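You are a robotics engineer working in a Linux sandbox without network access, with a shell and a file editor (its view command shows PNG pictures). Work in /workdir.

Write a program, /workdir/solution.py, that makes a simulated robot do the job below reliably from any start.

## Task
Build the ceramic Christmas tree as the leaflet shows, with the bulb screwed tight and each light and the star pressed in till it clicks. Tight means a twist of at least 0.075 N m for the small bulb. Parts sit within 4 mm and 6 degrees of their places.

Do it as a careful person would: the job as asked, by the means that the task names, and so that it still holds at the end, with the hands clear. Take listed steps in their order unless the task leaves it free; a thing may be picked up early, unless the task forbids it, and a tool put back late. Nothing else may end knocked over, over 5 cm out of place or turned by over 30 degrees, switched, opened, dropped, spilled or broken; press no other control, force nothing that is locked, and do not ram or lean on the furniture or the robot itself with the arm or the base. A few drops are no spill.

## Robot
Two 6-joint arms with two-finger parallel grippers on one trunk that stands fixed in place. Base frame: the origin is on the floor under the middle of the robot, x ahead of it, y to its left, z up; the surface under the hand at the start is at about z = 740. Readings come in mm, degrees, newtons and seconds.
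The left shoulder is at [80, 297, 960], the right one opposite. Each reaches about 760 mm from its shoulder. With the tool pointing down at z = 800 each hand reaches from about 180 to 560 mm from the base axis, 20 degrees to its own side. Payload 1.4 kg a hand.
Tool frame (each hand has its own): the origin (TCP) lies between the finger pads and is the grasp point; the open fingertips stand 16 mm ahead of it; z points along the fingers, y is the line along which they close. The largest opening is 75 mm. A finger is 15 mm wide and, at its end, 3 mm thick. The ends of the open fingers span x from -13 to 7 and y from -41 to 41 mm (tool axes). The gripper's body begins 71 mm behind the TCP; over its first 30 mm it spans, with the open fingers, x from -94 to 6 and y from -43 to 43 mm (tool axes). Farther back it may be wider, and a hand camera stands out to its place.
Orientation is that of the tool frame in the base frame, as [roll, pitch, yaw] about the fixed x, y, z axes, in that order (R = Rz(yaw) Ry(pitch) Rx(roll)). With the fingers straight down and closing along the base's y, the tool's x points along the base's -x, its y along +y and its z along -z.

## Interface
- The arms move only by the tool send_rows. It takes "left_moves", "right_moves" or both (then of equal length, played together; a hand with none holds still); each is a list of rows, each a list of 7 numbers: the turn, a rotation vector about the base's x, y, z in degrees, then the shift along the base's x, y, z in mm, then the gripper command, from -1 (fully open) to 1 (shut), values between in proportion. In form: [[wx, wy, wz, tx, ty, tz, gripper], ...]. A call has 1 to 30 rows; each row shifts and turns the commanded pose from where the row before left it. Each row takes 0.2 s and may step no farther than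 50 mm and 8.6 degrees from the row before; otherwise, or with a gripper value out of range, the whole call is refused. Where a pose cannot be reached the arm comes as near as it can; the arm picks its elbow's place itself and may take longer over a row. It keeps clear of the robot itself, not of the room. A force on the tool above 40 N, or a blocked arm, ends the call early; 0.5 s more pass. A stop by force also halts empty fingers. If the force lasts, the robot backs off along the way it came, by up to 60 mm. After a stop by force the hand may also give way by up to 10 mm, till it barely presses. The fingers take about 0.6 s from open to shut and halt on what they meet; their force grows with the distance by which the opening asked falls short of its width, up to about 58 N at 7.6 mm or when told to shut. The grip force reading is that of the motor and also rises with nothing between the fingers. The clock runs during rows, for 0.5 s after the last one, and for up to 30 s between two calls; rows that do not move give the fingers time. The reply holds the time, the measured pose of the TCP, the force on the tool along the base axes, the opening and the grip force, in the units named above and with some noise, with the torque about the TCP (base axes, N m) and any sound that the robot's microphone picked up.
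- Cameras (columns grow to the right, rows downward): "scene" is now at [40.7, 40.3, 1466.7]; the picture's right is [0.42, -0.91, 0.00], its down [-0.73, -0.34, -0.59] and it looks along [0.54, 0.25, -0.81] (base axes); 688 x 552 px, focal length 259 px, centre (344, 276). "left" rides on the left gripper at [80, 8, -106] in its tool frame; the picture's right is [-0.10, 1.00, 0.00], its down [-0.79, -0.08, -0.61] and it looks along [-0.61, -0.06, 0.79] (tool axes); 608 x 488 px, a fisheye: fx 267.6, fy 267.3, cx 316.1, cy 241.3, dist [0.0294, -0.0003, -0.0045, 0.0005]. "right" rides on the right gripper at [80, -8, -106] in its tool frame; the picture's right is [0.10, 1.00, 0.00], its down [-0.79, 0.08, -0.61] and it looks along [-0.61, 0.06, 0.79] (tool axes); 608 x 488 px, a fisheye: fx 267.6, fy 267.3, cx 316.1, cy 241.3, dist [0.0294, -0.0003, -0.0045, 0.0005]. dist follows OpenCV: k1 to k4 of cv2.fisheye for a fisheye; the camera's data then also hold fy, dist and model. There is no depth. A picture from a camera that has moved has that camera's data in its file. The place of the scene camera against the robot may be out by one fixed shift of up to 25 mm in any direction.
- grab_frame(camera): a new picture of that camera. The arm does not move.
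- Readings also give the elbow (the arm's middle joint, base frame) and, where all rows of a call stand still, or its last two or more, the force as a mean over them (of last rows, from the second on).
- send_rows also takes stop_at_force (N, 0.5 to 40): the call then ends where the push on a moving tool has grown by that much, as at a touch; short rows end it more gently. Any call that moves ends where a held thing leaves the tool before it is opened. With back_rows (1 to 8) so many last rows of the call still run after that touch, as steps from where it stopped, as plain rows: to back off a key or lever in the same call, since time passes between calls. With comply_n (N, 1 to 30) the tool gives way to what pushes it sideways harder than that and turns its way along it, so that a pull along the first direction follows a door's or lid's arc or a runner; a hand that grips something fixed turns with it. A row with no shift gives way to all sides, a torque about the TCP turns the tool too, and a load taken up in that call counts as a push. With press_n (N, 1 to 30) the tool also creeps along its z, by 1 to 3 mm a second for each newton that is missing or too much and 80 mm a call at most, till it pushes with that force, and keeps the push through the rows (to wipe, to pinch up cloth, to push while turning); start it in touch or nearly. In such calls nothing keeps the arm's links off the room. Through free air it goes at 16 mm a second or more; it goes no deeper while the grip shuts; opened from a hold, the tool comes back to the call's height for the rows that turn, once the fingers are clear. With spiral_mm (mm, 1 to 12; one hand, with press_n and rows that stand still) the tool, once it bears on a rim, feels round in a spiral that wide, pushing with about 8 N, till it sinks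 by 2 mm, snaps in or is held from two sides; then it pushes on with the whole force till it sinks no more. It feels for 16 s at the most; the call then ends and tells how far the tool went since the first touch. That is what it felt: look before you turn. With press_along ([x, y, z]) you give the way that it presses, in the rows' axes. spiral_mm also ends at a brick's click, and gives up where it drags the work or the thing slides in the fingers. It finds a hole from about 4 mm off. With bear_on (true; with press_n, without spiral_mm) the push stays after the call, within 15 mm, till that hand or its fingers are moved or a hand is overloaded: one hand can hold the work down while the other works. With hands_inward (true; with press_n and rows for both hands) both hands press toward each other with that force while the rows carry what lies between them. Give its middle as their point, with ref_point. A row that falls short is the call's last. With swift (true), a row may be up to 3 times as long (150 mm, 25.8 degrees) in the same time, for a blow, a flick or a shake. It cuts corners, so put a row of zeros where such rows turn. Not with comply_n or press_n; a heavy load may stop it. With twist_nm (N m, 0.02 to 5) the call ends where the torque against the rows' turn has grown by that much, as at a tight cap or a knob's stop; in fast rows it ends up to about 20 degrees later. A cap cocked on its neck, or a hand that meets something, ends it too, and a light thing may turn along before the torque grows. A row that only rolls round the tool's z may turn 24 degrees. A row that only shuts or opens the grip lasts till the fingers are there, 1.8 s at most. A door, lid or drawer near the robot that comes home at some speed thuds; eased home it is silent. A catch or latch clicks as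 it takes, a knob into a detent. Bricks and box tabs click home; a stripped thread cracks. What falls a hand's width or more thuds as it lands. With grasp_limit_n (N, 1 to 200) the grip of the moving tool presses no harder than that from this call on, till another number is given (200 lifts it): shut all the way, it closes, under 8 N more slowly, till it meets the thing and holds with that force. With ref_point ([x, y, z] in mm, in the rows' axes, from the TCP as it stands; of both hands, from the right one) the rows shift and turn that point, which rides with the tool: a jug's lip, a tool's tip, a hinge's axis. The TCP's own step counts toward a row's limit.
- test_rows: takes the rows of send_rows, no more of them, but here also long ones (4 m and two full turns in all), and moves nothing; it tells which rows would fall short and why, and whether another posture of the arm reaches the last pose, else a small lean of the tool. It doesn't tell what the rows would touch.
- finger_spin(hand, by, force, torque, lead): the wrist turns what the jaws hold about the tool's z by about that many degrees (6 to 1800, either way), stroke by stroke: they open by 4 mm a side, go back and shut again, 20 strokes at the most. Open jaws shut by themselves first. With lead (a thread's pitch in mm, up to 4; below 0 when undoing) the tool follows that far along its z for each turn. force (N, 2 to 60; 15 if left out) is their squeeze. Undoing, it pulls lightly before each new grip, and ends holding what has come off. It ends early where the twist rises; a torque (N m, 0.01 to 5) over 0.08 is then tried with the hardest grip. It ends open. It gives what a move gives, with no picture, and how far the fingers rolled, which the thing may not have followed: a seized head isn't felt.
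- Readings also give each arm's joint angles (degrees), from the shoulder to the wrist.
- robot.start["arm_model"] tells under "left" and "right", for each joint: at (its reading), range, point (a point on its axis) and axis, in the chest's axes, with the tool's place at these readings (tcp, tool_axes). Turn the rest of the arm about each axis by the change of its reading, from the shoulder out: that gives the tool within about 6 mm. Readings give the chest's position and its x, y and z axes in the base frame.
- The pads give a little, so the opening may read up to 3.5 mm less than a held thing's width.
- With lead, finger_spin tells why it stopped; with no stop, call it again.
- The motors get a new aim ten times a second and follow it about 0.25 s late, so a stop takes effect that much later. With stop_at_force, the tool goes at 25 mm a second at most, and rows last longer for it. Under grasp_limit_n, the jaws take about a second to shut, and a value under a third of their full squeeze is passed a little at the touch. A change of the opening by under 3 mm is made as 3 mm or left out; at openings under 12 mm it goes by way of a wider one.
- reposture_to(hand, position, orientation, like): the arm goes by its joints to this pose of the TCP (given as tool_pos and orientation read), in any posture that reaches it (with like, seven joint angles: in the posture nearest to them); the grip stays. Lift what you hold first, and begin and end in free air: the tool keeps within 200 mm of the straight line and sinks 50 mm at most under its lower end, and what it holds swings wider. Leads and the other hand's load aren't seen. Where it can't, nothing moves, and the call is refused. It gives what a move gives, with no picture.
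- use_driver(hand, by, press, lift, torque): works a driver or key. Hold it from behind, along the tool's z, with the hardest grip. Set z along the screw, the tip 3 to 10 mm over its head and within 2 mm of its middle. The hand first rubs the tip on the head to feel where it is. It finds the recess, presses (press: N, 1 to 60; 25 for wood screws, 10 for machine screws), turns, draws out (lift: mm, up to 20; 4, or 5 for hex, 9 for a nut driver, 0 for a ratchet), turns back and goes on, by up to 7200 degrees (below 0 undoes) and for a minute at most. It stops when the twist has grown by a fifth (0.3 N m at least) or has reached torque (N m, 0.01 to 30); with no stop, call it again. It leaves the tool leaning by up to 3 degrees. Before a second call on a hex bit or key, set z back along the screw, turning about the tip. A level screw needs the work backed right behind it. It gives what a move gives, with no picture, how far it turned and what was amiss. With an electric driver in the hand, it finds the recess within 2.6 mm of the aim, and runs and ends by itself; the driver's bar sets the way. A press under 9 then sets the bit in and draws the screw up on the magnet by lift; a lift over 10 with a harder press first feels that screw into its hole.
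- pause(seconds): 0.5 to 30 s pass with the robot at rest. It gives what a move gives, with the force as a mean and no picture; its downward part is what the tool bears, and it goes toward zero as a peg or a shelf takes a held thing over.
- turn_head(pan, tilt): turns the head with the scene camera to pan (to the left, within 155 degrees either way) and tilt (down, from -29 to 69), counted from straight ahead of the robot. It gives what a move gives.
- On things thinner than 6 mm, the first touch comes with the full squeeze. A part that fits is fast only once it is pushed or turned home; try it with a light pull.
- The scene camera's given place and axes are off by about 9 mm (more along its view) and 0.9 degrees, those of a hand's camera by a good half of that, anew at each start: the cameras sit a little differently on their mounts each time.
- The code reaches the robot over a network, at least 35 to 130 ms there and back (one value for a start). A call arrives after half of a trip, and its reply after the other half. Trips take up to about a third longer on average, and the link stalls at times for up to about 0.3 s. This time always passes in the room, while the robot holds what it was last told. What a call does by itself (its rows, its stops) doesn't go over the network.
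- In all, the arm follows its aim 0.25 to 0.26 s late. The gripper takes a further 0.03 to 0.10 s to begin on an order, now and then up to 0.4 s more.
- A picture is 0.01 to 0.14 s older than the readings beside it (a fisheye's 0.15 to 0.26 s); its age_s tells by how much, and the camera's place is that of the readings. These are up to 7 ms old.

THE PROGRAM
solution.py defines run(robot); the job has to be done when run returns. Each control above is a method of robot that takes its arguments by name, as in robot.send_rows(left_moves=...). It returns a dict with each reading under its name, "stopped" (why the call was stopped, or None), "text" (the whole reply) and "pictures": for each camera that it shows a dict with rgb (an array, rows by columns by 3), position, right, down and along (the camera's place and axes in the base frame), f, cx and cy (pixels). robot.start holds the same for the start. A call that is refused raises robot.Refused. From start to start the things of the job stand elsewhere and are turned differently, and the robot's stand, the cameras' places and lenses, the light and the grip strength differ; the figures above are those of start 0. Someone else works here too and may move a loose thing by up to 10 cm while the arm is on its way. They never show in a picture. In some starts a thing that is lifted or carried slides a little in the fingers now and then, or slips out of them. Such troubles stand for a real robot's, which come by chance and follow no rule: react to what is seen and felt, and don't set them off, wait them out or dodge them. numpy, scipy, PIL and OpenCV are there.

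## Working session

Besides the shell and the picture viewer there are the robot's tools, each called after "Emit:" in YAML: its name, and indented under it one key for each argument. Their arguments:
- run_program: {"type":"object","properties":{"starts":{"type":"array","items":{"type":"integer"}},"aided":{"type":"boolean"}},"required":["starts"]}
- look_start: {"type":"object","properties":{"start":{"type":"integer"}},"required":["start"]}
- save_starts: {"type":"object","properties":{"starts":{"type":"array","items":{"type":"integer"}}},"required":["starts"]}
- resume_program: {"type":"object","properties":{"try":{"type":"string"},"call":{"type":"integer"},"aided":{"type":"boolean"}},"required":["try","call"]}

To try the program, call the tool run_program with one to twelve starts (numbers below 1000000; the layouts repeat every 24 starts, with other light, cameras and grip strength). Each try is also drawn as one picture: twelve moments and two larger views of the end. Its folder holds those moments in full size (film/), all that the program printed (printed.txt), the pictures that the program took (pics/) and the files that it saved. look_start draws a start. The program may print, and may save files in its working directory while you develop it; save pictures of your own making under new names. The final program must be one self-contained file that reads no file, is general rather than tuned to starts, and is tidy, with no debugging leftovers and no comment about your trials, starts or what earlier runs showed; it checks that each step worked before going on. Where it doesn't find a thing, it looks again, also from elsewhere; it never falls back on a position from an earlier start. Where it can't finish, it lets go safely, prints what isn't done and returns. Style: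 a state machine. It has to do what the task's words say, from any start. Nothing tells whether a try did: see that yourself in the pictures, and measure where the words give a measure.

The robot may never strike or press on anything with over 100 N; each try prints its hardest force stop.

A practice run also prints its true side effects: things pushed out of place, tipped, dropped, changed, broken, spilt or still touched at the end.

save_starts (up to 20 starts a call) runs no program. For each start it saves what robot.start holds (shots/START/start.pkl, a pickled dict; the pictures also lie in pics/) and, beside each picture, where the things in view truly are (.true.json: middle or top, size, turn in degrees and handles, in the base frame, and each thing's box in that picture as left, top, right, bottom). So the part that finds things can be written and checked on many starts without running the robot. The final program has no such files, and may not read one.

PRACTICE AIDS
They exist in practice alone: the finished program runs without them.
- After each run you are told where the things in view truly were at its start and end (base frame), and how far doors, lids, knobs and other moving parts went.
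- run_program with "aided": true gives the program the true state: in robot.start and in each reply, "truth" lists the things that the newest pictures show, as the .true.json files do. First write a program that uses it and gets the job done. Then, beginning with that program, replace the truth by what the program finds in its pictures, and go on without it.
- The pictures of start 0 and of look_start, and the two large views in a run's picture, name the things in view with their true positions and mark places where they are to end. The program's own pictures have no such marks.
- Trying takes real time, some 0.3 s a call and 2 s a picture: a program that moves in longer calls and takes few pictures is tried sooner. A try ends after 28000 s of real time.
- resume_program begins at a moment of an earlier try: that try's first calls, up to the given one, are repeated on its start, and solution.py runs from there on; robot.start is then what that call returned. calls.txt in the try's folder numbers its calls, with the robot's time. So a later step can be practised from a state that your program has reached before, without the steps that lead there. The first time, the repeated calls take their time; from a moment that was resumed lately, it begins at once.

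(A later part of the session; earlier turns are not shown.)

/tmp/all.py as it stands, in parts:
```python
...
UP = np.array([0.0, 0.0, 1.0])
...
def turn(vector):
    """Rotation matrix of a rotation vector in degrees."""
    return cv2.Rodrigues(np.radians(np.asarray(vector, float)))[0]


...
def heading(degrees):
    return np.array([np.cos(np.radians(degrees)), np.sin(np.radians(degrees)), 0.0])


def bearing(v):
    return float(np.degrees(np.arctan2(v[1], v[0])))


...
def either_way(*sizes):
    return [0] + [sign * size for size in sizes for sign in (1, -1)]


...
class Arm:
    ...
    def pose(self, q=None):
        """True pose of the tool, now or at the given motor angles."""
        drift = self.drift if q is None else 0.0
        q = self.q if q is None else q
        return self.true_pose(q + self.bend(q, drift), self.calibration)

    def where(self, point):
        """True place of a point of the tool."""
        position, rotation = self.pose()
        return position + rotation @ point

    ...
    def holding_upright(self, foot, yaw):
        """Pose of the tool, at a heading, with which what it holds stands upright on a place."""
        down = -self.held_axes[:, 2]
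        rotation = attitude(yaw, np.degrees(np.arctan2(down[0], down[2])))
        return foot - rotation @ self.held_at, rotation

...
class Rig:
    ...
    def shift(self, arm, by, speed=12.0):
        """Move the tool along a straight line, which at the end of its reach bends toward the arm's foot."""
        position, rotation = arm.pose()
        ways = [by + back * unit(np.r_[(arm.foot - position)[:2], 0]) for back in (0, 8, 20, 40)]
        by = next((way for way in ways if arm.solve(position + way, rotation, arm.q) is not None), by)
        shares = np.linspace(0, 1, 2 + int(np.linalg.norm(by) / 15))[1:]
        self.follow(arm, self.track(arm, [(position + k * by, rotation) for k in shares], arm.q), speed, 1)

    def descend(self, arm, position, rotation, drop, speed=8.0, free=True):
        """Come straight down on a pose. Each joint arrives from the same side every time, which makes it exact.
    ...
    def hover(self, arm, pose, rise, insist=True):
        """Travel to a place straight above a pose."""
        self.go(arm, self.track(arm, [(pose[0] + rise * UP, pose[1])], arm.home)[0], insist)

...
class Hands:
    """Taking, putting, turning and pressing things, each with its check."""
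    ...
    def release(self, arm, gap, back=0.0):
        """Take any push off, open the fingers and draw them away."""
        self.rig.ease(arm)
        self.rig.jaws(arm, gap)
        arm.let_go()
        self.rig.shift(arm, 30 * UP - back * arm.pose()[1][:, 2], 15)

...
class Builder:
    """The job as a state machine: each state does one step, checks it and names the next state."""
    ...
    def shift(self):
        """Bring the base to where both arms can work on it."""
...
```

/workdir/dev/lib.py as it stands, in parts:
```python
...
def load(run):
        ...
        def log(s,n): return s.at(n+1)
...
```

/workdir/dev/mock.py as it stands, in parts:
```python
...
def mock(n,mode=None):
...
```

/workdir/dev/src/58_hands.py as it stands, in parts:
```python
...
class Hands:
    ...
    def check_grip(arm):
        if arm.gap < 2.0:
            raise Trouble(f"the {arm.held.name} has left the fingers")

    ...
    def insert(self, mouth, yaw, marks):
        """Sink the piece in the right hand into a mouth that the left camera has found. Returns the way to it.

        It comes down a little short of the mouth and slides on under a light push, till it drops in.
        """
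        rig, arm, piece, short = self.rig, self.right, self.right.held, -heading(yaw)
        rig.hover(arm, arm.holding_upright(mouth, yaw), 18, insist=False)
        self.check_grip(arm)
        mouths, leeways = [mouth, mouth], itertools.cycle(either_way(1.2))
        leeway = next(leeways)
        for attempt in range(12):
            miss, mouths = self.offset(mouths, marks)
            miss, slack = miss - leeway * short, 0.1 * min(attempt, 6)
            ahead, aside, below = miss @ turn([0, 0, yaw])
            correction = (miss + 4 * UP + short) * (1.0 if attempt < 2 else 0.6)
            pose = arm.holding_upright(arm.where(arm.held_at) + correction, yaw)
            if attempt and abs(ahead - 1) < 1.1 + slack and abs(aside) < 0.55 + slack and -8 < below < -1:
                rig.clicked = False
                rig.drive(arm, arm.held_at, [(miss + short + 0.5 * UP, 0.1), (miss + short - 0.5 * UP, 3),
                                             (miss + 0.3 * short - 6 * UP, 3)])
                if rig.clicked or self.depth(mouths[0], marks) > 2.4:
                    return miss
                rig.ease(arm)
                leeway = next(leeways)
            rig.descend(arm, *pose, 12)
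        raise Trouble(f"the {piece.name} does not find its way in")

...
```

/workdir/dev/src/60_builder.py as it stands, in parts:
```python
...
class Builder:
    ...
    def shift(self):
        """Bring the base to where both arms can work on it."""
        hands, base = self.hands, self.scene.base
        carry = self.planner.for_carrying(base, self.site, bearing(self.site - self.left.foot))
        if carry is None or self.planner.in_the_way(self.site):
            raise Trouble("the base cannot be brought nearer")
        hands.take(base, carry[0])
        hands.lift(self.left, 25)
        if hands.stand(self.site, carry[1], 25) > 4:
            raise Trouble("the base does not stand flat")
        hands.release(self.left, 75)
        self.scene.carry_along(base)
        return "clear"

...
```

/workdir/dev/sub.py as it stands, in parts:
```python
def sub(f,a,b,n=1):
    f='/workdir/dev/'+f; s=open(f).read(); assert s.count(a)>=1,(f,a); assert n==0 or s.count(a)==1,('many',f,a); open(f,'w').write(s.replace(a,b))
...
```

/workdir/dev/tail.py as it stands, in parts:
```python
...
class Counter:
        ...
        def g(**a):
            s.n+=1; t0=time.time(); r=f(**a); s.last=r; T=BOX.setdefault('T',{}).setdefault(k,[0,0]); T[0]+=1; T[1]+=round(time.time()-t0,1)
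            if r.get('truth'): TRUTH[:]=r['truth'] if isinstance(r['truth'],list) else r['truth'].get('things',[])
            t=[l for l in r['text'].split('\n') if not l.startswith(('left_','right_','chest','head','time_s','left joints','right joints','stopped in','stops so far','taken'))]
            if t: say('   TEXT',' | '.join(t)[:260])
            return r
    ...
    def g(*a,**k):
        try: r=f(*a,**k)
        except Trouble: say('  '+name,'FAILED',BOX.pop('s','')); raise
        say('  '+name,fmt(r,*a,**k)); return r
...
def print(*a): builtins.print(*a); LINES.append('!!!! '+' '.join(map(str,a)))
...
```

```bash
cd /workdir/dev; python3 - <<'E'
from sub import *
sub('60_builder','''            hands.release(self.left, 75)
        model =''','''            hands.release(self.left, 75)
            rig.shift(self.left, 70 * heading(self.station))
        model =''')
E
cat sub.py; cat > t.py <<'E'
from mock import *
import mock as mk
_o=Hands.offset
def off(s,m,k):
    r=_o(s,m,k)
    if M['state']=='set_bulb': print(np.round(r[0]@turn([0,0,bearing(s.right.pose()[1][:,2])]),2), s.right.q.round(1), {k:v.round(2) for k,v in s.right.lag.items()})
    return r
Hands.offset=off
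Builder.tighten=lambda s:None
mock(13)
E
python3 t.py 2>&1 | tail -30; python3 mock.py 2:flat
```

```text
def sub(f,a,b,n=1):
    f='/workdir/dev/'+f; s=open(f).read(); assert s.count(a)>=1,(f,a); assert n==0 or s.count(a)==1,('many',f,a); open(f,'w').write(s.replace(a,b))
def cut(f,a,b,new):
    f='/workdir/dev/'+f; s=open(f).read(); i=s.index(a); j=s.index(b,i) if b else len(s); open(f,'w').write(s[:i]+new+s[j:])
[ 0.86 -1.64 -4.13] [ 49.9  54.3  79.5 -12.5  88.6  -0.1] {1: array([0., 0., 0., 0., 0., 0.]), -1: array([0., 0., 0., 0., 0., 0.])}
[ 0.86 -1.64 -4.13] [ 49.9  54.3  79.5 -12.5  88.6  -0.1] {1: array([0., 0., 0., 0., 0., 0.]), -1: array([0., 0., 0., 0., 0., 0.])}
set_bulb: the bulb does not find its way in
[ -0.09  -0.98 -18.08] [ 49.8  52.9  78.6 -10.3  88.5  -0.2] {1: array([0., 0., 0., 0., 0., 0.]), -1: array([0., 0., 0., 0., 0., 0.])}
[ 0.91 -0.98 -4.08] [ 49.8  54.3  79.5 -12.5  88.5  -0.2] {1: array([0., 0., 0., 0., 0., 0.]), -1: array([0., 0., 0., 0., 0., 0.])}
[ 0.91 -0.98 -4.08] [ 49.8  54.3  79.5 -12.5  88.5  -0.2] {1: array([0., 0., 0., 0., 0., 0.]), -1: array([0., 0., 0., 0., 0., 0.])}
[ 0.88 -1.38 -4.11] [ 49.9  54.3  79.5 -12.5  88.6  -0.2] {1: array([0., 0., 0., 0., 0., 0.]), -1: array([0., 0., 0., 0., 0., 0.])}
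[ 0.87 -1.53 -4.12] [ 49.9  54.3  79.5 -12.5  88.6  -0.2] {1: array([0., 0., 0., 0., 0., 0.]), -1: array([0., 0., 0., 0., 0., 0.])}
[ 0.86 -1.6  -4.12] [ 49.9  54.3  79.5 -12.5  88.6  -0.2] {1: array([0., 0., 0., 0., 0., 0.]), -1: array([0., 0., 0., 0., 0., 0.])}
[ 0.86 -1.62 -4.13] [ 49.9  54.3  79.5 -12.5  88.6  -0.2] {1: array([0., 0., 0., 0., 0., 0.]), -1: array([0., 0., 0., 0., 0., 0.])}
[ 0.86 -1.63 -4.13] [ 49.9  54.3  79.5 -12.5  88.6  -0.2] {1: array([0., 0., 0., 0., 0., 0.]), -1: array([0., 0., 0., 0., 0., 0.])}
[ 0.86 -1.64 -4.13] [ 49.9  54.3  79.5 -12.5  88.6  -0.1] {1: array([0., 0., 0., 0., 0., 0.]), -1: array([0., 0., 0., 0., 0., 0.])}
[ 0.86 -1.64 -4.13] [ 49.9  54.3  79.5 -12.5  88.6  -0.1] {1: array([0., 0., 0., 0., 0., 0.]), -1: array([0., 0., 0., 0., 0., 0.])}
[ 0.86 -1.64 -4.13] [ 49.9  54.3  79.5 -12.5  88.6  -0.1] {1: array([0., 0., 0., 0., 0., 0.]), -1: array([0., 0., 0., 0., 0., 0.])}
[ 0.86 -1.64 -4.13] [ 49.9  54.3  79.5 -12.5  88.6  -0.1] {1: array([0., 0., 0., 0., 0., 0.]), -1: array([0., 0., 0., 0., 0., 0.])}
set_bulb: the bulb does not find its way in
[ -0.09  -0.98 -18.08] [ 49.8  52.9  78.6 -10.3  88.5  -0.2] {1: array([0., 0., 0., 0., 0., 0.]), -1: array([0., 0., 0., 0., 0., 0.])}
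[ 0.91 -0.98 -4.08] [ 49.8  54.3  79.5 -12.5  88.5  -0.2] {1: array([0., 0., 0., 0., 0., 0.]), -1: array([0., 0., 0., 0., 0., 0.])}
[ 0.91 -0.98 -4.08] [ 49.8  54.3  79.5 -12.5  88.5  -0.2] {1: array([0., 0., 0., 0., 0., 0.]), -1: array([0., 0., 0., 0., 0., 0.])}
[ 0.88 -1.38 -4.11] [ 49.9  54.3  79.5 -12.5  88.6  -0.2] {1: array([0., 0., 0., 0., 0., 0.]), -1: array([0., 0., 0., 0., 0., 0.])}
[ 0.87 -1.53 -4.12] [ 49.9  54.3  79.5 -12.5  88.6  -0.2] {1: array([0., 0., 0., 0., 0., 0.]), -1: array([0., 0., 0., 0., 0., 0.])}
[ 0.86 -1.6  -4.12] [ 49.9  54.3  79.5 -12.5  88.6  -0.2] {1: array([0., 0., 0., 0., 0., 0.]), -1: array([0., 0., 0., 0., 0., 0.])}
[ 0.86 -1.62 -4.13] [ 49.9  54.3  79.5 -12.5  88.6  -0.2] {1: array([0., 0., 0., 0., 0., 0.]), -1: array([0., 0., 0., 0., 0., 0.])}
[ 0.86 -1.63 -4.13] [ 49.9  54.3  79.5 -12.5  88.6  -0.2] {1: array([0., 0., 0., 0., 0., 0.]), -1: array([0., 0., 0., 0., 0., 0.])}
[ 0.86 -1.64 -4.13] [ 49.9  54.3  79.5 -12.5  88.6  -0.1] {1: array([0., 0., 0., 0., 0., 0.]), -1: array([0., 0., 0., 0., 0., 0.])}
[ 0.86 -1.64 -4.13] [ 49.9  54.3  79.5 -12.5  88.6  -0.1] {1: array([0., 0., 0., 0., 0., 0.]), -1: array([0., 0., 0., 0., 0., 0.])}
[ 0.86 -1.64 -4.13] [ 49.9  54.3  79.5 -12.5  88.6  -0.1] {1: array([0., 0., 0., 0., 0., 0.]), -1: array([0., 0., 0., 0., 0., 0.])}
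[ 0.86 -1.64 -4.13] [ 49.9  54.3  79.5 -12.5  88.6  -0.1] {1: array([0., 0., 0., 0., 0., 0.]), -1: array([0., 0., 0., 0., 0., 0.])}
set_bulb: the bulb does not find its way in
13 18s recover 270 2198 (29, 'recover', 'right')
inspect: the left arm finds no clear way
recover: the left arm finds no clear way
recover: a pose lies out of the left arm's reach
recover: a pose lies out of the left arm's reach
2 38s recover 724 5144 (-2, 'light', 'right')Traceback (most recent call last):
  File "<stdin>", line 2, in <module>
  File "/workdir/dev/sub.py", line 2, in sub
    f='/workdir/dev/'+f; s=open(f).read(); assert s.count(a)>=1,(f,a); assert n==0 or s.count(a)==1,('many',f,a); open(f,'w').write(s.replace(a,b))
                           ~~~~^^^
FileNotFoundError: [Errno 2] No such file or directory: '/workdir/dev/60_builder'
```

```bash
cd /workdir; ls runs | tail -15; ls runs/045_start145 | head; grep -n "def insert" -A32 solution.py
```

```text
043_start143
043_start144
044_start135
045_start145
045_start146
045_start147
045_start148
045_start150
045_start152
045_start157
045_start158
045_start159
045_start161
045_start164
045_start166
calls.txt
film
film.png
log.pkl
log.txt
pics
printed.txt
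solution.py
1778:    def insert(self, mouth, yaw, marks):
1779-        """Bring the piece in the right hand over a mouth and sink it in. Returns the way to that mouth.
1780-
1781-        It comes down a little short of the mouth and slides on under a light push, till it drops in.
1782-        """
1783-        rig, arm, piece, short = self.rig, self.right, self.right.held, -heading(yaw)
1784-        rig.hover(arm, arm.holding_upright(mouth, yaw), 18, insist=False)
1785-        self.check_grip(arm)
1786-        for attempt in range(8):
1787-            miss, mouth = self.offset(mouth, marks)
1788-            ahead, aside, below = miss @ turn([0, 0, yaw])
1789-            pose = arm.holding_upright(arm.where(arm.held_at) + miss + 4 * UP + short, yaw)
1790-            if attempt and -0.2 < ahead < 2.2 and abs(aside) < 0.6 + 0.05 * attempt and -8 < below < -1:
1791-                rig.clicked = False
1792-                rig.drive(arm, arm.held_at, [(miss + short + 0.5 * UP, 0.1), (miss + short - 0.5 * UP, 3),
1793-                                             (miss + 0.3 * short - 6 * UP, 3)])
1794-                if rig.clicked or self.depth(mouth, marks) > 2.4:
1795-                    return miss
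1796-                rig.ease(arm)
1797-            rig.descend(arm, *pose, 12)
1798-        raise Trouble(f"the {piece.name} does not find its way in")
1799-
1800-    def click(self, way):
1801-        """Press the piece in the right hand home, ever harder till it is heard to click."""
1802-        for stages in ([(7, 11), (10, 16)], [(12, 19)], [(13, 22)], [(15, 22)]):
1803-            self.rig.drive(self.right, self.right.held_at, [(way - depth * UP, force) for depth, force in stages])
1804-            if self.rig.clicked:
1805-                return
1806-        raise Trouble(f"the {self.right.held.name} does not click")
1807-
1808-    def watch(self, mouth, station):
1809-        """Bring the left camera to where it sees a mouth from the side, clear of the right hand over that mouth."""
1810-        rig, arm, right = self.rig, self.left, self.right
```

```bash
cd /workdir; grep -h -A14 "== light" runs/045_start148/log.txt | grep -E "offset|descend" | head -0; grep -E "offset|descend" runs/045_start148/log.txt | cut -c1-150 | sed -n 1,70p
```

```text
  73   descend l at [326.6 196.1 757.1] err [-0.5  0.3 -0.1] F [-0.6 -0.2  1.5]
  77   descend l at [349.4 -31.8 776.5] err [ 0.2  0.2 -0.9] F [0.1 0.7 0.9]
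  84   descend l at [467.4 159.8 757.1] err [-1.9  0.   0.4] F [-0.7  0.3  1.1]
  88   descend l at [354.5  10.2 776.5] err [-0.4  0.7  0. ] F [ 1.3 -0.9  0.2]
  95   descend l at [243.3 176.3 757.1] err [-1.6  0.  -0.5] F [ 0.1 -0.4  1. ]
  99   descend l at [349.8  55.9 776.5] err [-1.   0.9 -0.1] F [ 0.2 -0.4  0.8]
 105   descend l at [473.9 353.2 792.4] err [-0.7  0.1 -0.1] F [ 0.4 -0.2  1. ]
 109   descend l at [388.2 246.5 809.2] err [ 5.3 -0.5  2.7] F [ 1.2  0.5 -6.6]
 110   descend l at [388.2 246.5 791.2] err [3.1 0.5 1.4] F [ 0.1 -0.3 -7.1]
 119   descend r at [ 298.5 -161.7  757.1] err [ 0.2 -1.4  1. ] F [0.8 0.2 0.8]
 123   descend r at [440.4 -30.7 776.5] err [ 1.  -1.2  2. ] F [ 0.3 -0.2  1. ]
 131   descend r at [446.2 -40.  775.1] err [-0.4  0.3  1.9] F [-0.6 -0.1  0.7]
 139   offset miss [ -1.7   0.9 -21.5] mouth [393.8 246.  785. ]  d [-0.8 -0.2 -2. ] 1.00 | d [-0.1  0.1 -0.4] 1.00 | g [ 0.  -0.1 -0.8] 0.96 | g [ 0.
 140   descend r at [388.9 237.8 824.5] err [ 0.1 -2.5 -0.3] F [ 0.1 -0.9  0.6]
 142   offset miss [ 3.2  2.7 -4.2] mouth [392.8 246.5 784.5]  d [-1.1  0.5 -0.4] 0.97 | d [0.8 0.2 1.6] 0.97 | g [ 0.1 -0.   0.1] 0.98 | g [ 0.1  1.9
 143   descend r at [387.8 238.3 824. ] err [ 1.1 -2.7 -0.4] F [-0.4  0.   0.7]
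 145   offset miss [ 3.1  1.4 -2.5] mouth [393.7 246.3 785.8]  d [ 0.9 -0.3  1.3] 0.89 | d [1.1 0.2 2.3] 0.93 | g [ 0.1 -0.   0.2] 0.91 | g [ 0.4  1.6
 146   descend r at [388.7 238.1 825.1] err [ 1.  -1.2 -0.2] F [ 0.1 -0.7  1.5]
 148   offset miss [ 2.1  2.1 -3.7] mouth [393.3 246.5 785.7]  d [-0.4  0.2 -0.1] 0.90 | d [0.5 0.2 0.9] 0.97 | g [-0.1  0.  -0.2] 1.00 | g [ 0.   1.4
 149   descend r at [388.5 238.6 825.2] err [ 1.5 -0.5  0.3] F [ 1.2 -0.3  1.2]
 151   offset miss [-0.   1.4 -4.5] mouth [393.4 246.4 785.6]  d [ 0.1 -0.1 -0.1] 1.00 | d [0.5 0.  1.2] 1.00 | g [ 0.1 -0.   0.1] 1.00 | g [ 0.1  2.1
 152   descend r at [388.2 238.  825. ] err [ 0.2 -1.   0.8] F [ 0.1  0.2 -0.3]
 154   offset miss [ 2.   0.8 -4.6] mouth [393.4 246.5 785.9]  d [-0.   0.1  0.3] 1.00 | d [0.5 0.  1.2] 1.00 | g [0. 0. 0.] 0.98 | g [ 0.7  1.5 -0.6]
 166   descend l at [393.9 244.6 814. ] err [-2.5  1.1  0.3] F [-0.4 -0.3  0.5]
 175   descend l at [403.8 246.2 814. ] err [-1.8 -0.  -0.6] F [-0.1  0.6  0.3]
 184   descend l at [412.1 247.5 814. ] err [ 0.1 -1.4 -0.2] F [-0.9 -0.2  0.3]
 193   descend l at [419.6 249.2 814. ] err [-0.6 -0.5 -0.7] F [-0.8  0.   1.2]
 202   descend l at [419.4 249.6 814. ] err [-0.7 -0.1  0.1] F [ 0.9 -0.9  0.2]
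 211   descend l at [420.1 250.2 814. ] err [-0.8 -1.7  0.2] F [-0.5  1.1  0.9]
```

```bash
cd /workdir/dev; python3 - <<'E'
from sub import *
sub('src/60_builder.py','''            hands.release(self.left, 75)
        model =''','''            hands.release(self.left, 75)
            rig.shift(self.left, 70 * heading(self.station))
        model =''')
E
cat > t.py <<'E'
from plot import *
import re
seqs=[]
for d in sorted(glob.glob('/workdir/runs/045*')):
    run=os.path.basename(d); b,V,S=load(run); seq=None; last=None
    for l in open(d+'/log.txt'):
        m=re.match(r' *(\d+) == (\w+)',l)
        if m: seq=None; last=None
        if ' take ' in l and ' right ' in l: kind=l.split()[2]
        m=re.match(r' *(\d+) +descend r at \[(.*?)\] err \[(.*?)\]',l)
        if m: last=[np.array(g.split(),float) for g in m.groups()[1:]]
        if ' drive r' in l and seq: seq['l'].append(None)
        m=re.match(r' *(\d+) +offset miss \[(.*?)\] mouth \[(.*?)\]',l)
        if m:
            n=int(m.group(1)); miss,mouth=[np.array(g.split(),float) for g in m.groups()[1:]]
            if seq is None:
                st=pickle.loads(S[max(k for k in S if k!='end' and k<=n)][1]).station
                seq=dict(run=run,kind=kind,R=turn([0,0,st+180]),l=[]); seqs.append(seq)
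            else: seq['l'].append((last[0]@seq['R'],last[1]@seq['R'],miss,n))
pickle.dump(seqs,open('/tmp/seqs.pkl','wb'))
print(len(seqs),collections.Counter(sum(x is not None for x in s['l']) for s in seqs))
P=[(a,b) for s in seqs for a,b in zip(s['l'],s['l'][1:]) if a is not None and b is not None]
print(len(P))
for i,nm in enumerate(('ahead','aside','below')):
    dg=np.array([b[0][i]-a[0][i] for a,b in P]); de=np.array([b[1][i]-a[1][i] for a,b in P]); dm=np.array([b[2][i]-a[2][i] for a,b in P])
    X=np.c_[dg,de]; c=np.linalg.lstsq(X,-dm,rcond=None)[0]; print(nm,'coef',c.round(2),'res',(X@c+dm).std().round(2),'sd',dg.std().round(2),de.std().round(2),dm.std().round(2))
    e0=np.array([a[1][i] for a,b in P]); e1=np.array([b[1][i] for a,b in P]); print('   err mean',e0.mean().round(2),e1.mean().round(2),'sd',e0.std().round(2),e1.std().round(2),'slope',np.polyfit(e0,e1,1).round(2))
    t=(1,0,-4)[i]; m0=np.array([a[2][i] for a,b in P])-t; m1=np.array([b[2][i] for a,b in P])-t
    X=np.c_[m0,e0,np.ones(len(P))]; c=np.linalg.lstsq(X,m1,rcond=None)[0]; print('   next miss from miss, err',c.round(2),'sd',m1.std().round(2),'res',(X@c-m1).std().round(2))
F=[s['l'][0] for s in seqs if s['l'] and s['l'][0] is not None]
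print('first miss',np.mean([f[2] for f in F],0),np.std([f[2] for f in F],0),'err',np.mean([f[1] for f in F],0),np.std([f[1] for f in F],0))
E
python3 t.py
```

```text
106 Counter({1: 36, 2: 30, 3: 13, 4: 12, 5: 10, 7: 3, 0: 2})
147
ahead coef [1.76 0.92] res 1.3 sd 2.12 0.86 4.13
   err mean -0.16 -0.12 sd 0.86 0.72 slope [ 0.35 -0.06]
   next miss from miss, err [-0.8  -1.3  -0.02] sd 2.23 res 1.44
aside coef [0.87 0.66] res 0.71 sd 1.07 0.76 1.11
   err mean -0.21 -0.15 sd 0.97 0.81 slope [ 0.53 -0.04]
   next miss from miss, err [ 0.28 -0.2   0.09] sd 0.85 res 0.66
below coef [1.16 0.88] res 0.51 sd 0.85 0.94 1.37
   err mean -0.1 -0.05 sd 0.74 0.67 slope [ 0.11 -0.04]
   next miss from miss, err [-0.17 -0.34  0.15] sd 0.76 res 0.74
first miss [ 0.63  0.26 -3.67] [1.83 1.39 1.31] err [-0.2  -0.19 -0.14] [0.83 0.96 0.86]
```

```bash
cd /workdir/dev; python3 - <<'E'
from sub import *
sub('src/58_hands.py','''        rig.hover(arm, arm.holding_upright(mouth, yaw), 18, insist=False)
        self.check_grip(arm)
        mouths, leeways = [mouth, mouth], itertools.cycle(either_way(1.2))
        leeway = next(leeways)
''','''        position, rotation = arm.holding_upright(mouth, yaw)
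        rig.hover(arm, (position, rotation), 18, insist=False)
        self.check_grip(arm)
        mouths, leeways = [mouth, mouth], itertools.cycle(either_way(1.2))
        position, leeway = arm.pose()[0], next(leeways)
''')
sub('src/58_hands.py','''            correction = (miss + 4 * UP + short) * (1.0 if attempt < 2 else 0.6)
            pose = arm.holding_upright(arm.where(arm.held_at) + correction, yaw)
''','''            position = position + (miss + 4 * UP + short) * (1.0 if attempt < 2 else 0.6)
''')
sub('src/58_hands.py','rig.descend(arm, *pose, 12)','rig.descend(arm, position, rotation, 12)')
E
(python3 mock.py 2:flat 13 &  python3 mock.py 22:flat 6:flat; wait)
```

```text
The tree is built.
22 27s None 746 5361 (-2, 'light', 'right')
The tree is built.
2 30s None 718 5182 (-2, 'light', 'right')
The tree is built.
6 30s None 722 5185 (-2, 'light', 'right')
The tree is built.
13 31s None 720 5175 (-2, 'light', 'right')
```

```bash
cd /workdir/dev; cat src/50_find.py src/27_outline.py
```

```text
# ---------------------------------------------------------------- finding things

LEAST_TINT = {"red": 0.19, "yellow": 0.2, "blue": 0.24, "gold": 0.25, "green": 0.1}


def coloured(rgb, colour):
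    """Which pixels are of a colour."""
    red, green, blue = np.moveaxis(rgb, -1, 0)
    top = rgb.max(-1) + 15
    if colour == "cream":
        return (top > 110) & (red - blue < 0.2 * top) & ((red - blue > 0.045 * top) | (top > 255))
    if colour == "gold":
        return (tint(rgb, "gold") > 0.15 * top) & (tint(rgb, "yellow") > 0.07 * top) & (red > green)
    return (tint(rgb, colour) > LEAST_TINT[colour] * top) & ((red > green) | (colour != "yellow"))


def patches(view, colour):
    """The pixels of each patch of a colour."""
    mask = coloured(cv2.GaussianBlur(view.rgb, (0, 0), 0.8), colour).astype(np.uint8)
    mask = cv2.morphologyEx(mask, cv2.MORPH_CLOSE, np.ones((3, 3), np.uint8))
    count, labels, stats, _ = cv2.connectedComponentsWithStats(mask)
    return [np.argwhere(labels == k)[:, ::-1].astype(float) for k in range(1, count)
            if 12 < stats[k, cv2.CC_STAT_AREA] < 6000]


def on_table(place):
    return 170 < place[0] < 830 and -440 < place[1] < 950


def refine(view, piece, reach, swing):
    """The piece moved along what it rests on, by up to reach, and turned by up to swing, onto its edges."""
    points, normals = outline(view, piece.shape, piece.foot, piece.axes)
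    moves = [[reach, 0, 0], [0, reach, 0]] + [np.cross(np.radians(swing) * UP, points - piece.middle)] * (swing > 0)
    shares, score, part = fit_edges(view, piece.colour, points, normals, np.broadcast_arrays(points, *moves)[1:])
    spin = turn(UP * swing * shares[-1])
    middle = piece.middle + np.r_[reach * shares[:2], 0]
    fitted = copy.copy(piece)
    fitted.foot, fitted.axes = middle + spin @ (piece.foot - piece.middle), spin @ piece.axes
    fitted.view, fitted.score, fitted.part = view, score, part
    fitted.quality = part ** 4 / np.linalg.norm(middle - view.at)
    return fitted


def best_fit(view, guesses, reach, swing):
    """The best of the guesses, each laid onto the edges, or None if none has edges nearly all round."""
    fits = [refine(view, guess, reach, swing * (guess.lying or guess.kind == "star")) for guess in guesses]
    best = max(fits, key=lambda fit: fit.score)
    return refine(view, best, 1.5, 5 * (best.lying or best.kind == "star")) if best.part > 0.6 else None


def covered(view, piece):
    """How many pixels the piece would cover."""
    return cv2.contourArea(cv2.convexHull(view.project(piece.foot + piece.shape[-1] @ piece.axes.T).astype(np.float32)))


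def loose_patches(view, scene, colour, others=()):
    """The patches of a colour near by, but for those of the tree and of other things: pixels, level and places."""
    known = [tier.socket(k) + 10 * UP for tier in scene.tiers for k in tier.filled]
    known = view.project(np.array(known + [piece.middle for piece in [*scene.fitted, *others]]).reshape(-1, 3))
    for pixels in patches(view, colour):
        level = level_at(scene.board, view.on_level(pixels.mean(0), BOARD_TOP + 6))
        points = view.on_level(pixels, level + 6)
        middle = points.mean(0)
        if on_table(middle) and np.linalg.norm(middle - view.at) < 520 and not np.any(cdist(known, pixels) < 5):
            yield pixels, level, points


def lights_in(view, scene, colours=COLOURS):
    """The loose lights in a picture: lying on the table or the board, or standing in the board."""
    holes, found = on_board(scene.board, BOARD_HOLES), []
    for colour in colours:
        for pixels, level, points in loose_patches(view, scene, colour, scene.loose("star")):
            middle, yaw = points.mean(0), bearing(np.linalg.eigh(np.cov(points[:, :2].T))[1][:, 1])
            guesses = [Piece.laid(colour, middle - 2 * heading(way), way, level) for way in (yaw, yaw + 180)]
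            waist = view.on_level(pixels.mean(0), BOARD_TOP + 11)
            guesses += [Piece.stood(colour, hole) for hole in holes if apart(hole, waist) < 9]
            if 0.45 < len(pixels) / covered(view, guesses[0]) < 2.4:
                found.append(best_fit(view, guesses, 4, 20))
    return [light for light in found if light is not None and light.part > 0.7]


def bulbs_in(view, scene):
    """What may be the bulb in a picture: a brass cap with cream glass beside it."""
    found = []
    for pixels in patches(view, "gold"):
        level = level_at(scene.board, view.on_level(pixels.mean(0), BOARD_TOP + 12))
        points = view.on_level(pixels, level + 12)
        cap = points.mean(0)
        if not on_table(cap) or np.linalg.norm(cap - view.at) > 520 or not 3 < np.ptp(points, axis=0).max() < 24:
            continue
        yaws = np.arange(0, 360, 10)
        lanes = [[cap + s * heading(yaw) + side * heading(yaw + 90) for s in range(14, 38, 4)
                  for side in (-19, -4, 0, 4, 19)] for yaw in yaws]
        cream = coloured(view.sample(np.array(lanes)).reshape(len(yaws), -1, 5, 3).mean(1), "cream")
        score = cream[:, 1:4].sum(1) - cream[:, [0, 4]].sum(1)
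        if score.max() >= 2:
            yaw = bearing(sum(heading(yaw) for yaw in yaws[score == score.max()]))
            found.append(best_fit(view, [Piece.laid("bulb", cap + 20 * heading(yaw), yaw, level)], 6, 20))
    return [bulb for bulb in found if bulb is not None and bulb.part > 0.75]


def stars_in(view, scene):
    """What may be the star in a picture: standing in the board or, once the yellow lights are gone, lying."""
    hole, found = on_board(scene.board, STAR_HOLE), []
    if np.linalg.norm(hole - view.at) < 450:
        found.append(best_fit(view, [Piece.stood("star", hole, yaw) for yaw in range(0, 180, 30)], 4, 20))
    for pixels, level, points in loose_patches(view, scene, "yellow") if scene.tiers[-1].stacked else []:
        if 25 < np.ptp(points, axis=0).max() < 80:
            guesses = [Piece.laid("star", view.on_level(pixels.mean(0), level + height) + 4 * heading(yaw), yaw, level,
                                  on_edge) for on_edge, height in ((False, 5), (True, 16)) for yaw in range(0, 360, 24)]
            found += [star for star in [best_fit(view, guesses, 4, 15)] if star and star.part > 0.8]
    return [star for star in found if star is not None]


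def gather(sightings):
    """Sightings of the same piece as one group, the best of each first."""
    groups = []
    for piece in sorted(sightings, key=lambda piece: -piece.quality):
        for group in groups:
            if apart(piece.middle, group[0].middle) < (24 if piece.kind == group[0].kind else 10):
                group += [piece] * (piece.kind == group[0].kind)
                break
        else:
            groups.append([piece])
    return groups


def solid(views, colour, level):
    """Map of how deep each place on a level lies inside things of a colour, by all pictures, and those places."""
    votes, step = 0, 4
    for view in views:
        rgb, points = view.plan(np.array([500.0, 300.0, level]), 660, step)
        mask = cv2.morphologyEx(coloured(cv2.blur(rgb, (2, 2)), colour).astype(np.uint8), cv2.MORPH_CLOSE,
                                cv2.getStructuringElement(cv2.MORPH_ELLIPSE, (7, 7))) > 0
        near = np.linalg.norm(points - view.at, axis=2) < 650
        votes = votes + near * np.where(mask, 1.0, -1.5 * (rgb.min(2) > 95))
    x, y = points[..., 0], points[..., 1]
    inside = (votes > 0) & (x > 230) & (x < 900) & (y > -350) & (y < 900)
    return step * cv2.distanceTransform(inside.astype(np.uint8), cv2.DIST_L2, 5), points


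def discs(views, colour, level, leaflet=None):
    """Middles and radii of the round things of a colour that cross a level, largest first."""
    depth, points = solid(views, colour, level)
    if leaflet is not None:
        local = (points - leaflet[0]) @ turn([0, 0, leaflet[1]])
        depth[(local[..., 0] > -leaflet[2][0] - 10) & (np.abs(local[..., 1]) < leaflet[2][1] + 100)] = 0
    found = []
    while depth.max() > 20:
        radius = depth.max()
        peak = points[np.unravel_index(depth.argmax(), depth.shape)]
        distance = np.linalg.norm(points - peak, axis=2)
        found.append((points[(distance < 15) & (depth > radius - 4)].mean(0), radius))
        depth[distance < 1.3 * radius + 25] = 0
    return found


def find_leaflet(views):
    """The box that the leaflet stands in, from the straight front edge of the largest stretch of paper. Or None."""
    depth, points = solid(views, "cream", TABLE)
    _, labels, stats, _ = cv2.connectedComponentsWithStats((depth > 12).astype(np.uint8))
    for label in 1 + np.argsort(-stats[1:, cv2.CC_STAT_AREA]):
        columns = np.nonzero((labels == label).any(0))[0]
        front = points[(labels == label).argmax(0)[columns], columns]
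        lines = [(yaw, np.abs((front - point) @ heading(yaw)) < 5) for yaw in range(-24, 25) for point in front[::8]]
        yaw, near = max(lines, key=lambda line: line[1].sum())
        along = front[near] @ heading(yaw + 90)
        if near.sum() > 45 and front[near, 0].mean() > 480:
            middle = (front[near] @ heading(yaw)).mean() + 134, (along.min() + along.max()) / 2, 1030
            return turn([0, 0, yaw]) @ middle, yaw, np.array([150, np.ptp(along) / 2 + 20])
    return None


def open_sockets(view, middle, reach):
    """Middles of the empty white sockets whose mouths lie about level with middle."""
    step = 0.6
    rgb, points = view.plan(middle, reach, step)
    white = rgb.min(2)
    ring = np.array([cv2.filter2D(white, -1, disc(6.2, step, 4.2, k)) for k in range(6)])
    hole = cv2.filter2D(white, -1, disc(2.6, step))
    rough = (ring.min(0) - hole) / (ring.max(0) + 20)
    fine = (cv2.filter2D(white, -1, disc(6.0, step, 3.4)) - hole) / (ring.max(0) + 20)
    likely = (rough > 0.1) & (ring.min(0) > 90) & (ring.min(0) > 0.7 * ring.max(0))
    likely = cv2.dilate(likely.astype(np.uint8), np.ones((3, 3), np.uint8))
    return peaks(np.where(likely > 0, fine, 0).astype(np.float32), points, 0.12, 9)


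def fit_tier(view, tier, reach):
    """Place a tier by its sockets and the lights in them, within reach of where it was. Returns how many were seen."""
    level = tier.foot[2] + tier.mouth
    marks = list(open_sockets(view, tier.foot + tier.mouth * UP, tier.ring + reach + 10))
    if tier.filled:
        for pixels in patches(view, tier.colour):
            guess = Piece.stood(tier.colour, view.on_level(pixels.mean(0), level + 12) - 11 * UP)
            if abs(apart(guess.foot, tier.foot) - tier.ring) < reach + 5 and len(pixels) > 0.6 * covered(view, guess):
                light = refine(view, guess, 4, 0)
                marks += [np.r_[light.foot[:2], level]] * int(light.part > 0.7)
    marks, period, best = np.array(marks).reshape(-1, 3), 360 / tier.count, None
    for a, b in itertools.permutations(marks, 2):
        if 0.9 * tier.ring < apart(a, b) < 1.6 * tier.ring:
            middle = (a + b) / 2 + cross(UP, b - a) / 2 / np.tan(np.radians(period / 2))
            yaw = tier.yaw + wrap(bearing(a - middle) - tier.yaw, period)
            radius = apart(a, middle)
            distance = cdist(marks, [middle + radius * heading(yaw + period * k) for k in range(tier.count)])
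            near = distance.min(1) < 5
            merit = near.sum() - apart(middle, tier.foot) / 100 - abs(radius - tier.ring) / 10
            if abs(radius / tier.ring - 1) < 0.1 and apart(middle, tier.foot) < reach and (not best or merit > best[0]):
                best = merit, middle, yaw, view.project(marks[near]), distance.argmin(1)[near]
    if best is None:
        return 0
    _, middle, yaw, pixels, numbers = best

    def residual(x):
        mouths = tier.mouths()[numbers] @ turn([0, 0, x[3]]).T + x[:3]
        return np.r_[(view.project(mouths) - pixels).ravel() / 0.5, (x[2] - tier.level) / 2.5]

    x, _ = least_squares(residual, [*middle[:2], tier.foot[2], yaw], np.full(4, 0.05))
    tier.foot, tier.axes = x[:3], turn([0, 0, x[3]])
    return len(numbers)


def fit_base(view, base, reach):
    """Place the base by the inner rim of its collar. Returns whether that was seen."""
    top = base.foot + base.height * UP
    points, normals = outline(view, WELL, top)
    shares, _, part = fit_edges(view, "dark", points, normals, [[reach, 0, 0], [0, reach, 0]])
    if part > 0.6:
        base.foot = base.foot + np.r_[reach * shares, 0]
    return part > 0.6


def pieces_in(view, scene, kind):
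    if kind in COLOURS:
        return lights_in(view, scene, [kind])
    return bulbs_in(view, scene) if kind == "bulb" else stars_in(view, scene)


def find_again(view, scene, thing):
    """Place a thing anew by a close picture, also where it has been moved meanwhile. Returns whether it was seen."""
    if thing is scene.base:
        return fit_base(view, thing, 10) and fit_base(view, thing, 2)
    if isinstance(thing, Tier):
        return (fit_tier(view, thing, 20) or fit_tier(view, thing, 115)) and fit_tier(view, thing, 6) > 0
    if not thing.lying:
        foot, part = sight(view, thing.colour, thing.shape, thing.foot, 14, thing.axes)
        if part > 0.7:
            thing.foot = foot
            return True
    others = [piece for piece in scene.loose(thing.kind) if piece is not thing]
    seen = [piece for piece in pieces_in(view, scene, thing.kind) if apart(piece.middle, thing.middle) < 130
            and all(apart(piece.middle, other.middle) > 20 for other in others)]
    if all(apart(piece.middle, thing.middle) > 12 for piece in seen):
        seen += [piece for piece in [best_fit(view, [thing], 8, 15)] if piece and piece.part > 0.8]
    if seen:
        nearest = min(seen, key=lambda piece: apart(piece.middle, thing.middle))
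        thing.foot, thing.axes, thing.shape = nearest.foot, nearest.axes, nearest.shape
    return bool(seen)


def find_board(views, board):
    """The board as the picture with most of its holes shows it, near where it was."""
    middle = on_board(board, BOARD_MIDDLE)
    near = sorted(views, key=lambda view: np.linalg.norm(view.at - middle))[:4]
    matches = [match for match in [match_board(dark_holes(view, middle, 240)) for view in near] if match]
    return max(matches, key=lambda match: len(match[0]))[2] if matches else board


def nearest(views, thing):
    return sorted(views, key=lambda view: np.linalg.norm(view.at - thing.foot))[:4]


def find_base(views, base, leaflet):
    """Place the base, unless it is hidden."""
    before = base.foot
    for middle, radius in sorted(discs(views, "cream", 758, leaflet), key=lambda disc: abs(disc[1] - 68)):
        base.foot = np.r_[middle[:2], TABLE]
        if 45 < radius < 85 and middle[1] < 650 and any(fit_base(view, base, 16) for view in nearest(views, base)):
            return
    base.foot = before


def find_tiers(views, scene):
    """Place the tiers that are still to be stacked: on the table, or on the tree if the next one has fallen there."""
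    green, tree = discs(views, "green", 762, scene.leaflet), scene.base.foot
    for tier in [tier for tier in scene.tiers if not tier.stacked]:
        places = [np.r_[middle[:2], TABLE] for middle, radius in sorted(green, key=lambda d: abs(d[1] - 0.78 * tier.ring))
                  if abs(radius - 0.78 * tier.ring) < 14 and (tree is None or apart(middle, tree) > 110)]
        if tree is not None and tier is scene.next_tier:
            places.append(np.r_[tree[:2], tier.seat])
        for place in places:
            tier.foot, tier.level = place, place[2]
            if any(fit_tier(view, tier, 30) > 1 for view in nearest(views, tier)):
                break
        else:
            tier.foot = None


def find_pieces(views, scene):
    """List the loose pieces, with any light that stands in the tree without having been pressed in."""
    scene.pieces, top = [], scene.top
    for kind in {"star", "bulb"} - {piece.kind for piece in scene.fitted}:
        groups = gather([piece for view in views for piece in pieces_in(view, scene, kind)])
        scene.pieces += [max(groups, key=len)[0]] if groups else []
    for group in gather([light for view in views for light in lights_in(view, scene)]):
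        light = next((light for light in group if not light.lying and light.part > 0.9), group[0])
        free = all(apart(light.middle, tier.foot) > 0.8 * tier.ring for tier in scene.rounds()) and all(
            min(apart(light.foot, star.foot), apart(light.middle, star.foot)) > 20 for star in scene.loose("star"))
        if free and (len(group) > 1 or light.part > 0.85):
            scene.pieces.append(light)
    for socket in set(range(top.count)) - set(top.filled):
        light = Piece.stood(top.colour, top.socket(socket) + 3 * UP)
        seen = [fit for fit in [best_fit(view, [light], 6, 0) for view in nearest(views, light)] if fit]
        if sum(fit.part > 0.8 for fit in seen) > 1:
            scene.pieces.append(max(seen, key=lambda fit: fit.quality))


def take_stock(scene, views):
    """Fill the scene with what a set of pictures shows. The tree itself is looked at from close by, as work goes on."""
    scene.board, scene.leaflet = find_board(views, scene.board), scene.leaflet or find_leaflet(views)
    if scene.top is scene.base:
        find_base(views, scene.base, scene.leaflet)
    find_tiers(views, scene)
    find_pieces(views, scene)
    if scene.extent is None:
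        corners = on_board(scene.board, BOARD_MIDDLE + [(*(BOARD_HALF * [i, j]), 0) for i in (-1, 1) for j in (-1, 1)])
        seen = np.vstack([corners, *[thing.foot for thing in scene.rounds() + scene.pieces]])
        scene.extent = seen[:, :2].min(0), seen[:, :2].max(0)


# ---------------------------------------------------------------- outlines

def lathe(*profiles):
    """A round shape as convex pieces, each from a list of (distance along z, radius)."""
    angles = np.arange(32) * np.pi / 16
    return [np.array([(r * np.cos(a), r * np.sin(a), s) for s, r in profile for a in angles]) for profile in profiles]


def star_point(angle):
    """One of the star's five points as a convex piece. The star's plane is that of x and z."""
    corners = [(0, 0), (angle - 36, 9.2), (angle, 20.5), (angle + 36, 9.2)]
    return np.array([(r * heading(a)[1], y, 36 + r * heading(a)[0]) for a, r in corners for y in (-3.5, 3.5)])


PEG = [(0, 2.0), (0.7, 2.45), (12, 2.45)]
LIGHT_BODY = [(11.5, 5.6), (14, 5.85), (23, 5.85), (26, 5.45), (29, 4.85), (32, 4.15), (35, 3.05), (38, 1.7), (40, 0.5)]
BULB_CAP = [(0, 4.6), (1, 5.5), (11, 5.5)]
BULB_GLASS = [(11, 7.0), (16, 9.2), (22, 10.7), (28, 11), (34, 10.4), (40, 8.6), (46, 6), (50, 3.8), (51, 2)]
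STAR_NECK = [(11.5, 5.3), (28, 3.4)]
SOCKET = lathe([(-12.6, 7.3), (0, 7.3)])
WELL = lathe([(0, 20.3)])
SOCKET_HOLE = lathe([(-0.6, 2.9)])


def tint(rgb, colour):
    """How much of a colour each pixel holds."""
    red, green, blue = np.moveaxis(rgb, -1, 0)
    if colour == "red":
        return np.maximum(red - 1.45 * np.maximum(green, blue), 0)
    if colour == "yellow":
        return np.maximum(np.minimum(red, green) - blue - 0.9 * np.abs(red - green), 0)
    if colour == "gold":
        return np.maximum(np.minimum(red, green) - blue, 0)
    if colour == "blue":
        return np.maximum(blue - np.maximum(red, green), 0)
    if colour == "green":
        return np.maximum(green - np.maximum(red, blue), 0)
    if colour == "cream":
        return np.minimum(blue + 3 * (red - blue), 3 * blue - red)
    return rgb.min(-1) * (1 if colour == "white" else -1)


def outline(view, shape, origin, axes=np.eye(3)):
    """Points on the outline of a shape in a picture, and the outward direction at each of them."""
    pieces = []
    for piece in shape:
        points = origin + piece @ axes.T
        hull = points[cv2.convexHull(view.project(points).astype(np.float32), returnPoints=False)[:, 0]]
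        pieces.append((hull, view.project(hull)))
    samples, normals = [], []
    for hull, pixels in pieces:
        sides = np.roll(pixels, -1, 0) - pixels
        lengths = np.hypot(*sides.T) + 1e-9
        ends = np.cumsum(lengths)
        along = np.linspace(0, ends[-1], int(np.clip(ends[-1] / 1.5, 12, 90)), endpoint=False)
        k = np.searchsorted(ends, along)
        points = hull[k] + (np.roll(hull, -1, 0) - hull)[k] * (1 - (ends[k] - along) / lengths[k])[:, None]
        free = [all(cv2.pointPolygonTest(other.astype(np.float32), tuple(map(float, pixel)), True) < -0.3
                    for _, other in pieces if other is not pixels) for pixel in view.project(points)]
        samples.append(points[free])
        normals.append((sides[k, ::-1] * [1, -1] / lengths[k, None])[free])
    return np.concatenate(samples), np.concatenate(normals)


def fit_edges(view, colour, points, normals, moves, rounds=4):
    """Shift an outline onto the edges of a colour by a blend of moves, each given at its full size.

    Returns the share of each move, the mean strength of the edges and the part of the outline that has one.
    """
    pixels = view.project(points)
    flows = [(view.project(points + move) - view.project(points - move)) / 2 for move in moves]
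    flows = np.array([*flows, normals])
    spans = np.linalg.norm(flows, axis=2).max(1)
    size = np.array(view.rgb.shape[1::-1])
    low = np.clip(pixels.min(0) - 1.5 * spans.sum() - 8, 0, size - 8).astype(int)
    high = np.clip(pixels.max(0) + 1.5 * spans.sum() + 8, low + 8, size).astype(int)
    image = tint(view.rgb[low[1]:high[1], low[0]:high[0]], colour)
    best, size = np.zeros(len(flows)), np.ones(len(flows))
    for _ in range(rounds):
        counts = np.clip(np.ceil(size * spans / 1.3), 2, (12, 12, 5)[len(moves) - 1]).astype(int)
        counts[-1] = 1
        smooth = cv2.GaussianBlur(image, (0, 0), np.clip(0.7 * (size * spans / counts).max(), 0.7, 3))
        axes = [np.linspace(-s, s, 2 * n + 1) for s, n in zip(size, counts)]
        grid = best + np.stack(np.meshgrid(*axes), -1).reshape(-1, len(flows))
        at = (pixels - low + np.tensordot(grid, flows, 1)).astype(np.float32)
        slope = -sum(cv2.remap(cv2.Scharr(smooth, -1, 1 - k, k, scale=1 / 32), at[..., 0], at[..., 1],
                               cv2.INTER_CUBIC) * normals[:, k] for k in range(2))
        score = (slope / np.sqrt(np.abs(slope) + 3)).mean(1)
        best, size, edges = grid[score.argmax()], 0.8 * size / np.maximum(counts, 2), slope[score.argmax()]
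    return best[:-1], score.max(), (edges > 2.0).mean()


def sight(view, colour, shape, origin, reach, axes=np.eye(3)):
    """Find a shape within reach of origin, across the line of sight. Returns its place and the edges' part."""
    across = frame_along(origin - view.at)[:, :2].T * reach
    shares, _, part = fit_edges(view, colour, *outline(view, shape, origin, axes), across)
    return origin + shares @ across, part


def crossing(first, a, second, b):
    """Where the bearings of two sighted places cross, at the height that the first view gives."""
    u, v = a - first.at, b - second.at
    return first.at + u * np.linalg.solve(np.array([u[:2], -v[:2]]).T, (second.at - first.at)[:2])[0]
```

```bash
cd /workdir/dev; cat lib.py | head -70; grep -c "== survey" ../runs/045*/log.txt
```

```text
import glob,pickle,json,os,sys
exec(compile(''.join(open(f).read() for f in sorted(glob.glob('/workdir/dev/src/*.py'))),'/tmp/all.py','exec'))
open('/tmp/all.py','w').write(''.join(open(f).read() for f in sorted(glob.glob('/workdir/dev/src/*.py'))))
np.set_printoptions(precision=2,suppress=True,linewidth=170)
CAL0={'left':[-0.22,0.84,-0.24,-3.9,-0.55,-0.45,0.97,0.64,0.39,-0.63,-0.07,-0.81,-16.36,1.22,0.88,0.07,-1.37],'right':[0.41,0.12,0.08,-1.53,1.58,-1.09,2.38,-1.28,-10.33,-0.41,-0.26,1.34,-7.46,2.03,-1.23,0.03,-1.17]}
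def start(i): return pickle.load(open(f'/workdir/shots/{i}/start.pkl','rb'))
def picture(f):
    d=json.load(open(f[:-4]+'.json')); d['rgb']=cv2.imread(f)[...,::-1].copy(); return d
def arm0(name,st=0,cal=None):
    A=Arm(name,start(st)); A.calibration=np.array((cal or CAL0)[name]); return A
def views(run,cal=None,st=0):
    """View for every hand picture of an XRig run, with its log entry"""
    log=[e for e in pickle.load(open(f'/workdir/runs/{run}/log.pkl','rb')) if 'pic' in e]
    fs=[f for f in sorted(glob.glob(f'/workdir/runs/{run}/pics/*.png')) if not os.path.basename(f).startswith('000')]
    fs=fs[len(fs)-len(log):]; out={}; A={n:arm0(n,st,cal) for n in('left','right')}
    for f,e in zip(fs,log):
        if e['pic']=='scene': continue
        a=A[e['pic']]; k=int(e['pic']=='right'); a.q=e['q'][k]; a.drift=e['drift'][k]
        v=View(picture(f),a); v.e=e; v.f=f; out[os.path.basename(f)[:-4]]=v
    return out
def loose_view(f,a):
    p=picture(f); Rt=picture_axes(p)@a.lens_axes.T; at=np.array(p['position'])-Rt@a.lens_at
    a.q=a.inverse(at,Rt,a.home)[0]; a.drift=np.zeros(6); v=View(p,a); v.f=f; return v
def loose_views(run,cal=None,st=0):
    A={n:arm0(n,st,cal) for n in('left','right')}
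    for n in A: View(start(st)['pictures'][n],A[n])
    return {os.path.basename(f)[:-4]:loose_view(f,A[f[:-4].split('_')[-1]]) for f in sorted(glob.glob(f'/workdir/runs/{run}/pics/*.png')) if 'scene' not in f}
import types,io
_m=sys.modules.setdefault('sol',types.ModuleType('sol'))
for _c in (Builder,Rig,Arm,Scene,Tier,Piece,View,Obstacles,Hands,Planner,Grasp,Push): setattr(_m,_c.__name__,_c); _c.__module__='sol'
def load(run):
    d=sorted(glob.glob(f'/workdir/runs/{run}*'),key=len)[0]; L=pickle.load(open(d+'/log.pkl','rb')); b=pickle.loads(L['states']['end'][1])
    fs=[f for f in sorted(glob.glob(d+'/pics/*.png'),key=lambda f:int(os.path.basename(f).split('_')[0])) if 'scene' not in f and not os.path.basename(f).startswith('000')]
    fs=fs[len(fs)-len(L['views']):]
    class Lazy:
        def __len__(s): return len(fs)
        def __getitem__(s,i):
            if isinstance(i,slice): return [s[k] for k in range(len(fs))[i]]
            e=L['views'][i]; a=getattr(b,e['arm']); v=View(picture(fs[i]),a); v.bent=e['bent']; v.place(); v.e=e; v.f=fs[i]; v.n=e['n']; return v
        def at(s,n): return s[[e['n'] for e in L['views']].index(n)]
        def log(s,n): return s.at(n+1)
        entries=L['views']
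    return b,Lazy(),L['states']
def truth(st):
    T=[]
    for f in glob.glob(f'/workdir/shots/{st%24}/pics/*.true.json'):
        d=json.load(open(f))
        for t in (d['things'] if isinstance(d,dict) else d):
            if not any(t['centre']==u['centre'] for u in T): T.append(t)
    return T
def bgr(im): return np.ascontiguousarray(im[...,::-1].clip(0,255).astype(np.uint8))
def zoom(v,at,half=45,s=8,shapes=(),flip=True):
    c=v.project(at).astype(int); im=bgr(v.rgb); im=cv2.copyMakeBorder(im,100,100,100,100,0)
    im=cv2.resize(im[c[1]+100-half:c[1]+100+half,c[0]+100-half:c[0]+100+half],None,fx=s,fy=s,interpolation=cv2.INTER_CUBIC)
    for k,(sh,o,ax) in enumerate(shapes):
        for p in v.project(outline(v,sh,o,ax)[0]): cv2.circle(im,tuple(((p-c+half+.5)*s).astype(int)),1,[(255,0,255),(0,255,255),(255,255,0),(0,255,0)][k%4],-1)
    return np.ascontiguousarray(im[::-1,::-1]) if flip else im
def sheet(ims,cols,f='/tmp/m.png'):
    ims=list(ims)+[np.zeros_like(ims[0])]*(-len(ims)%cols); cv2.imwrite(f,np.vstack([np.hstack(ims[i:i+cols]) for i in range(0,len(ims),cols)]))
Tier.__setstate__=lambda s,d: s.__dict__.update({'level': d['seat'] if d['stacked'] else TABLE, 'width': 2*d['collar'], **d})
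../runs/045_start145/log.txt:11
../runs/045_start146/log.txt:9
../runs/045_start147/log.txt:6
../runs/045_start148/log.txt:4
../runs/045_start150/log.txt:7
../runs/045_start152/log.txt:5
../runs/045_start157/log.txt:1
../runs/045_start158/log.txt:1
../runs/045_start159/log.txt:0
../runs/045_start161/log.txt:0
../runs/045_start164/log.txt:4
../runs/045_start166/log.txt:1
```

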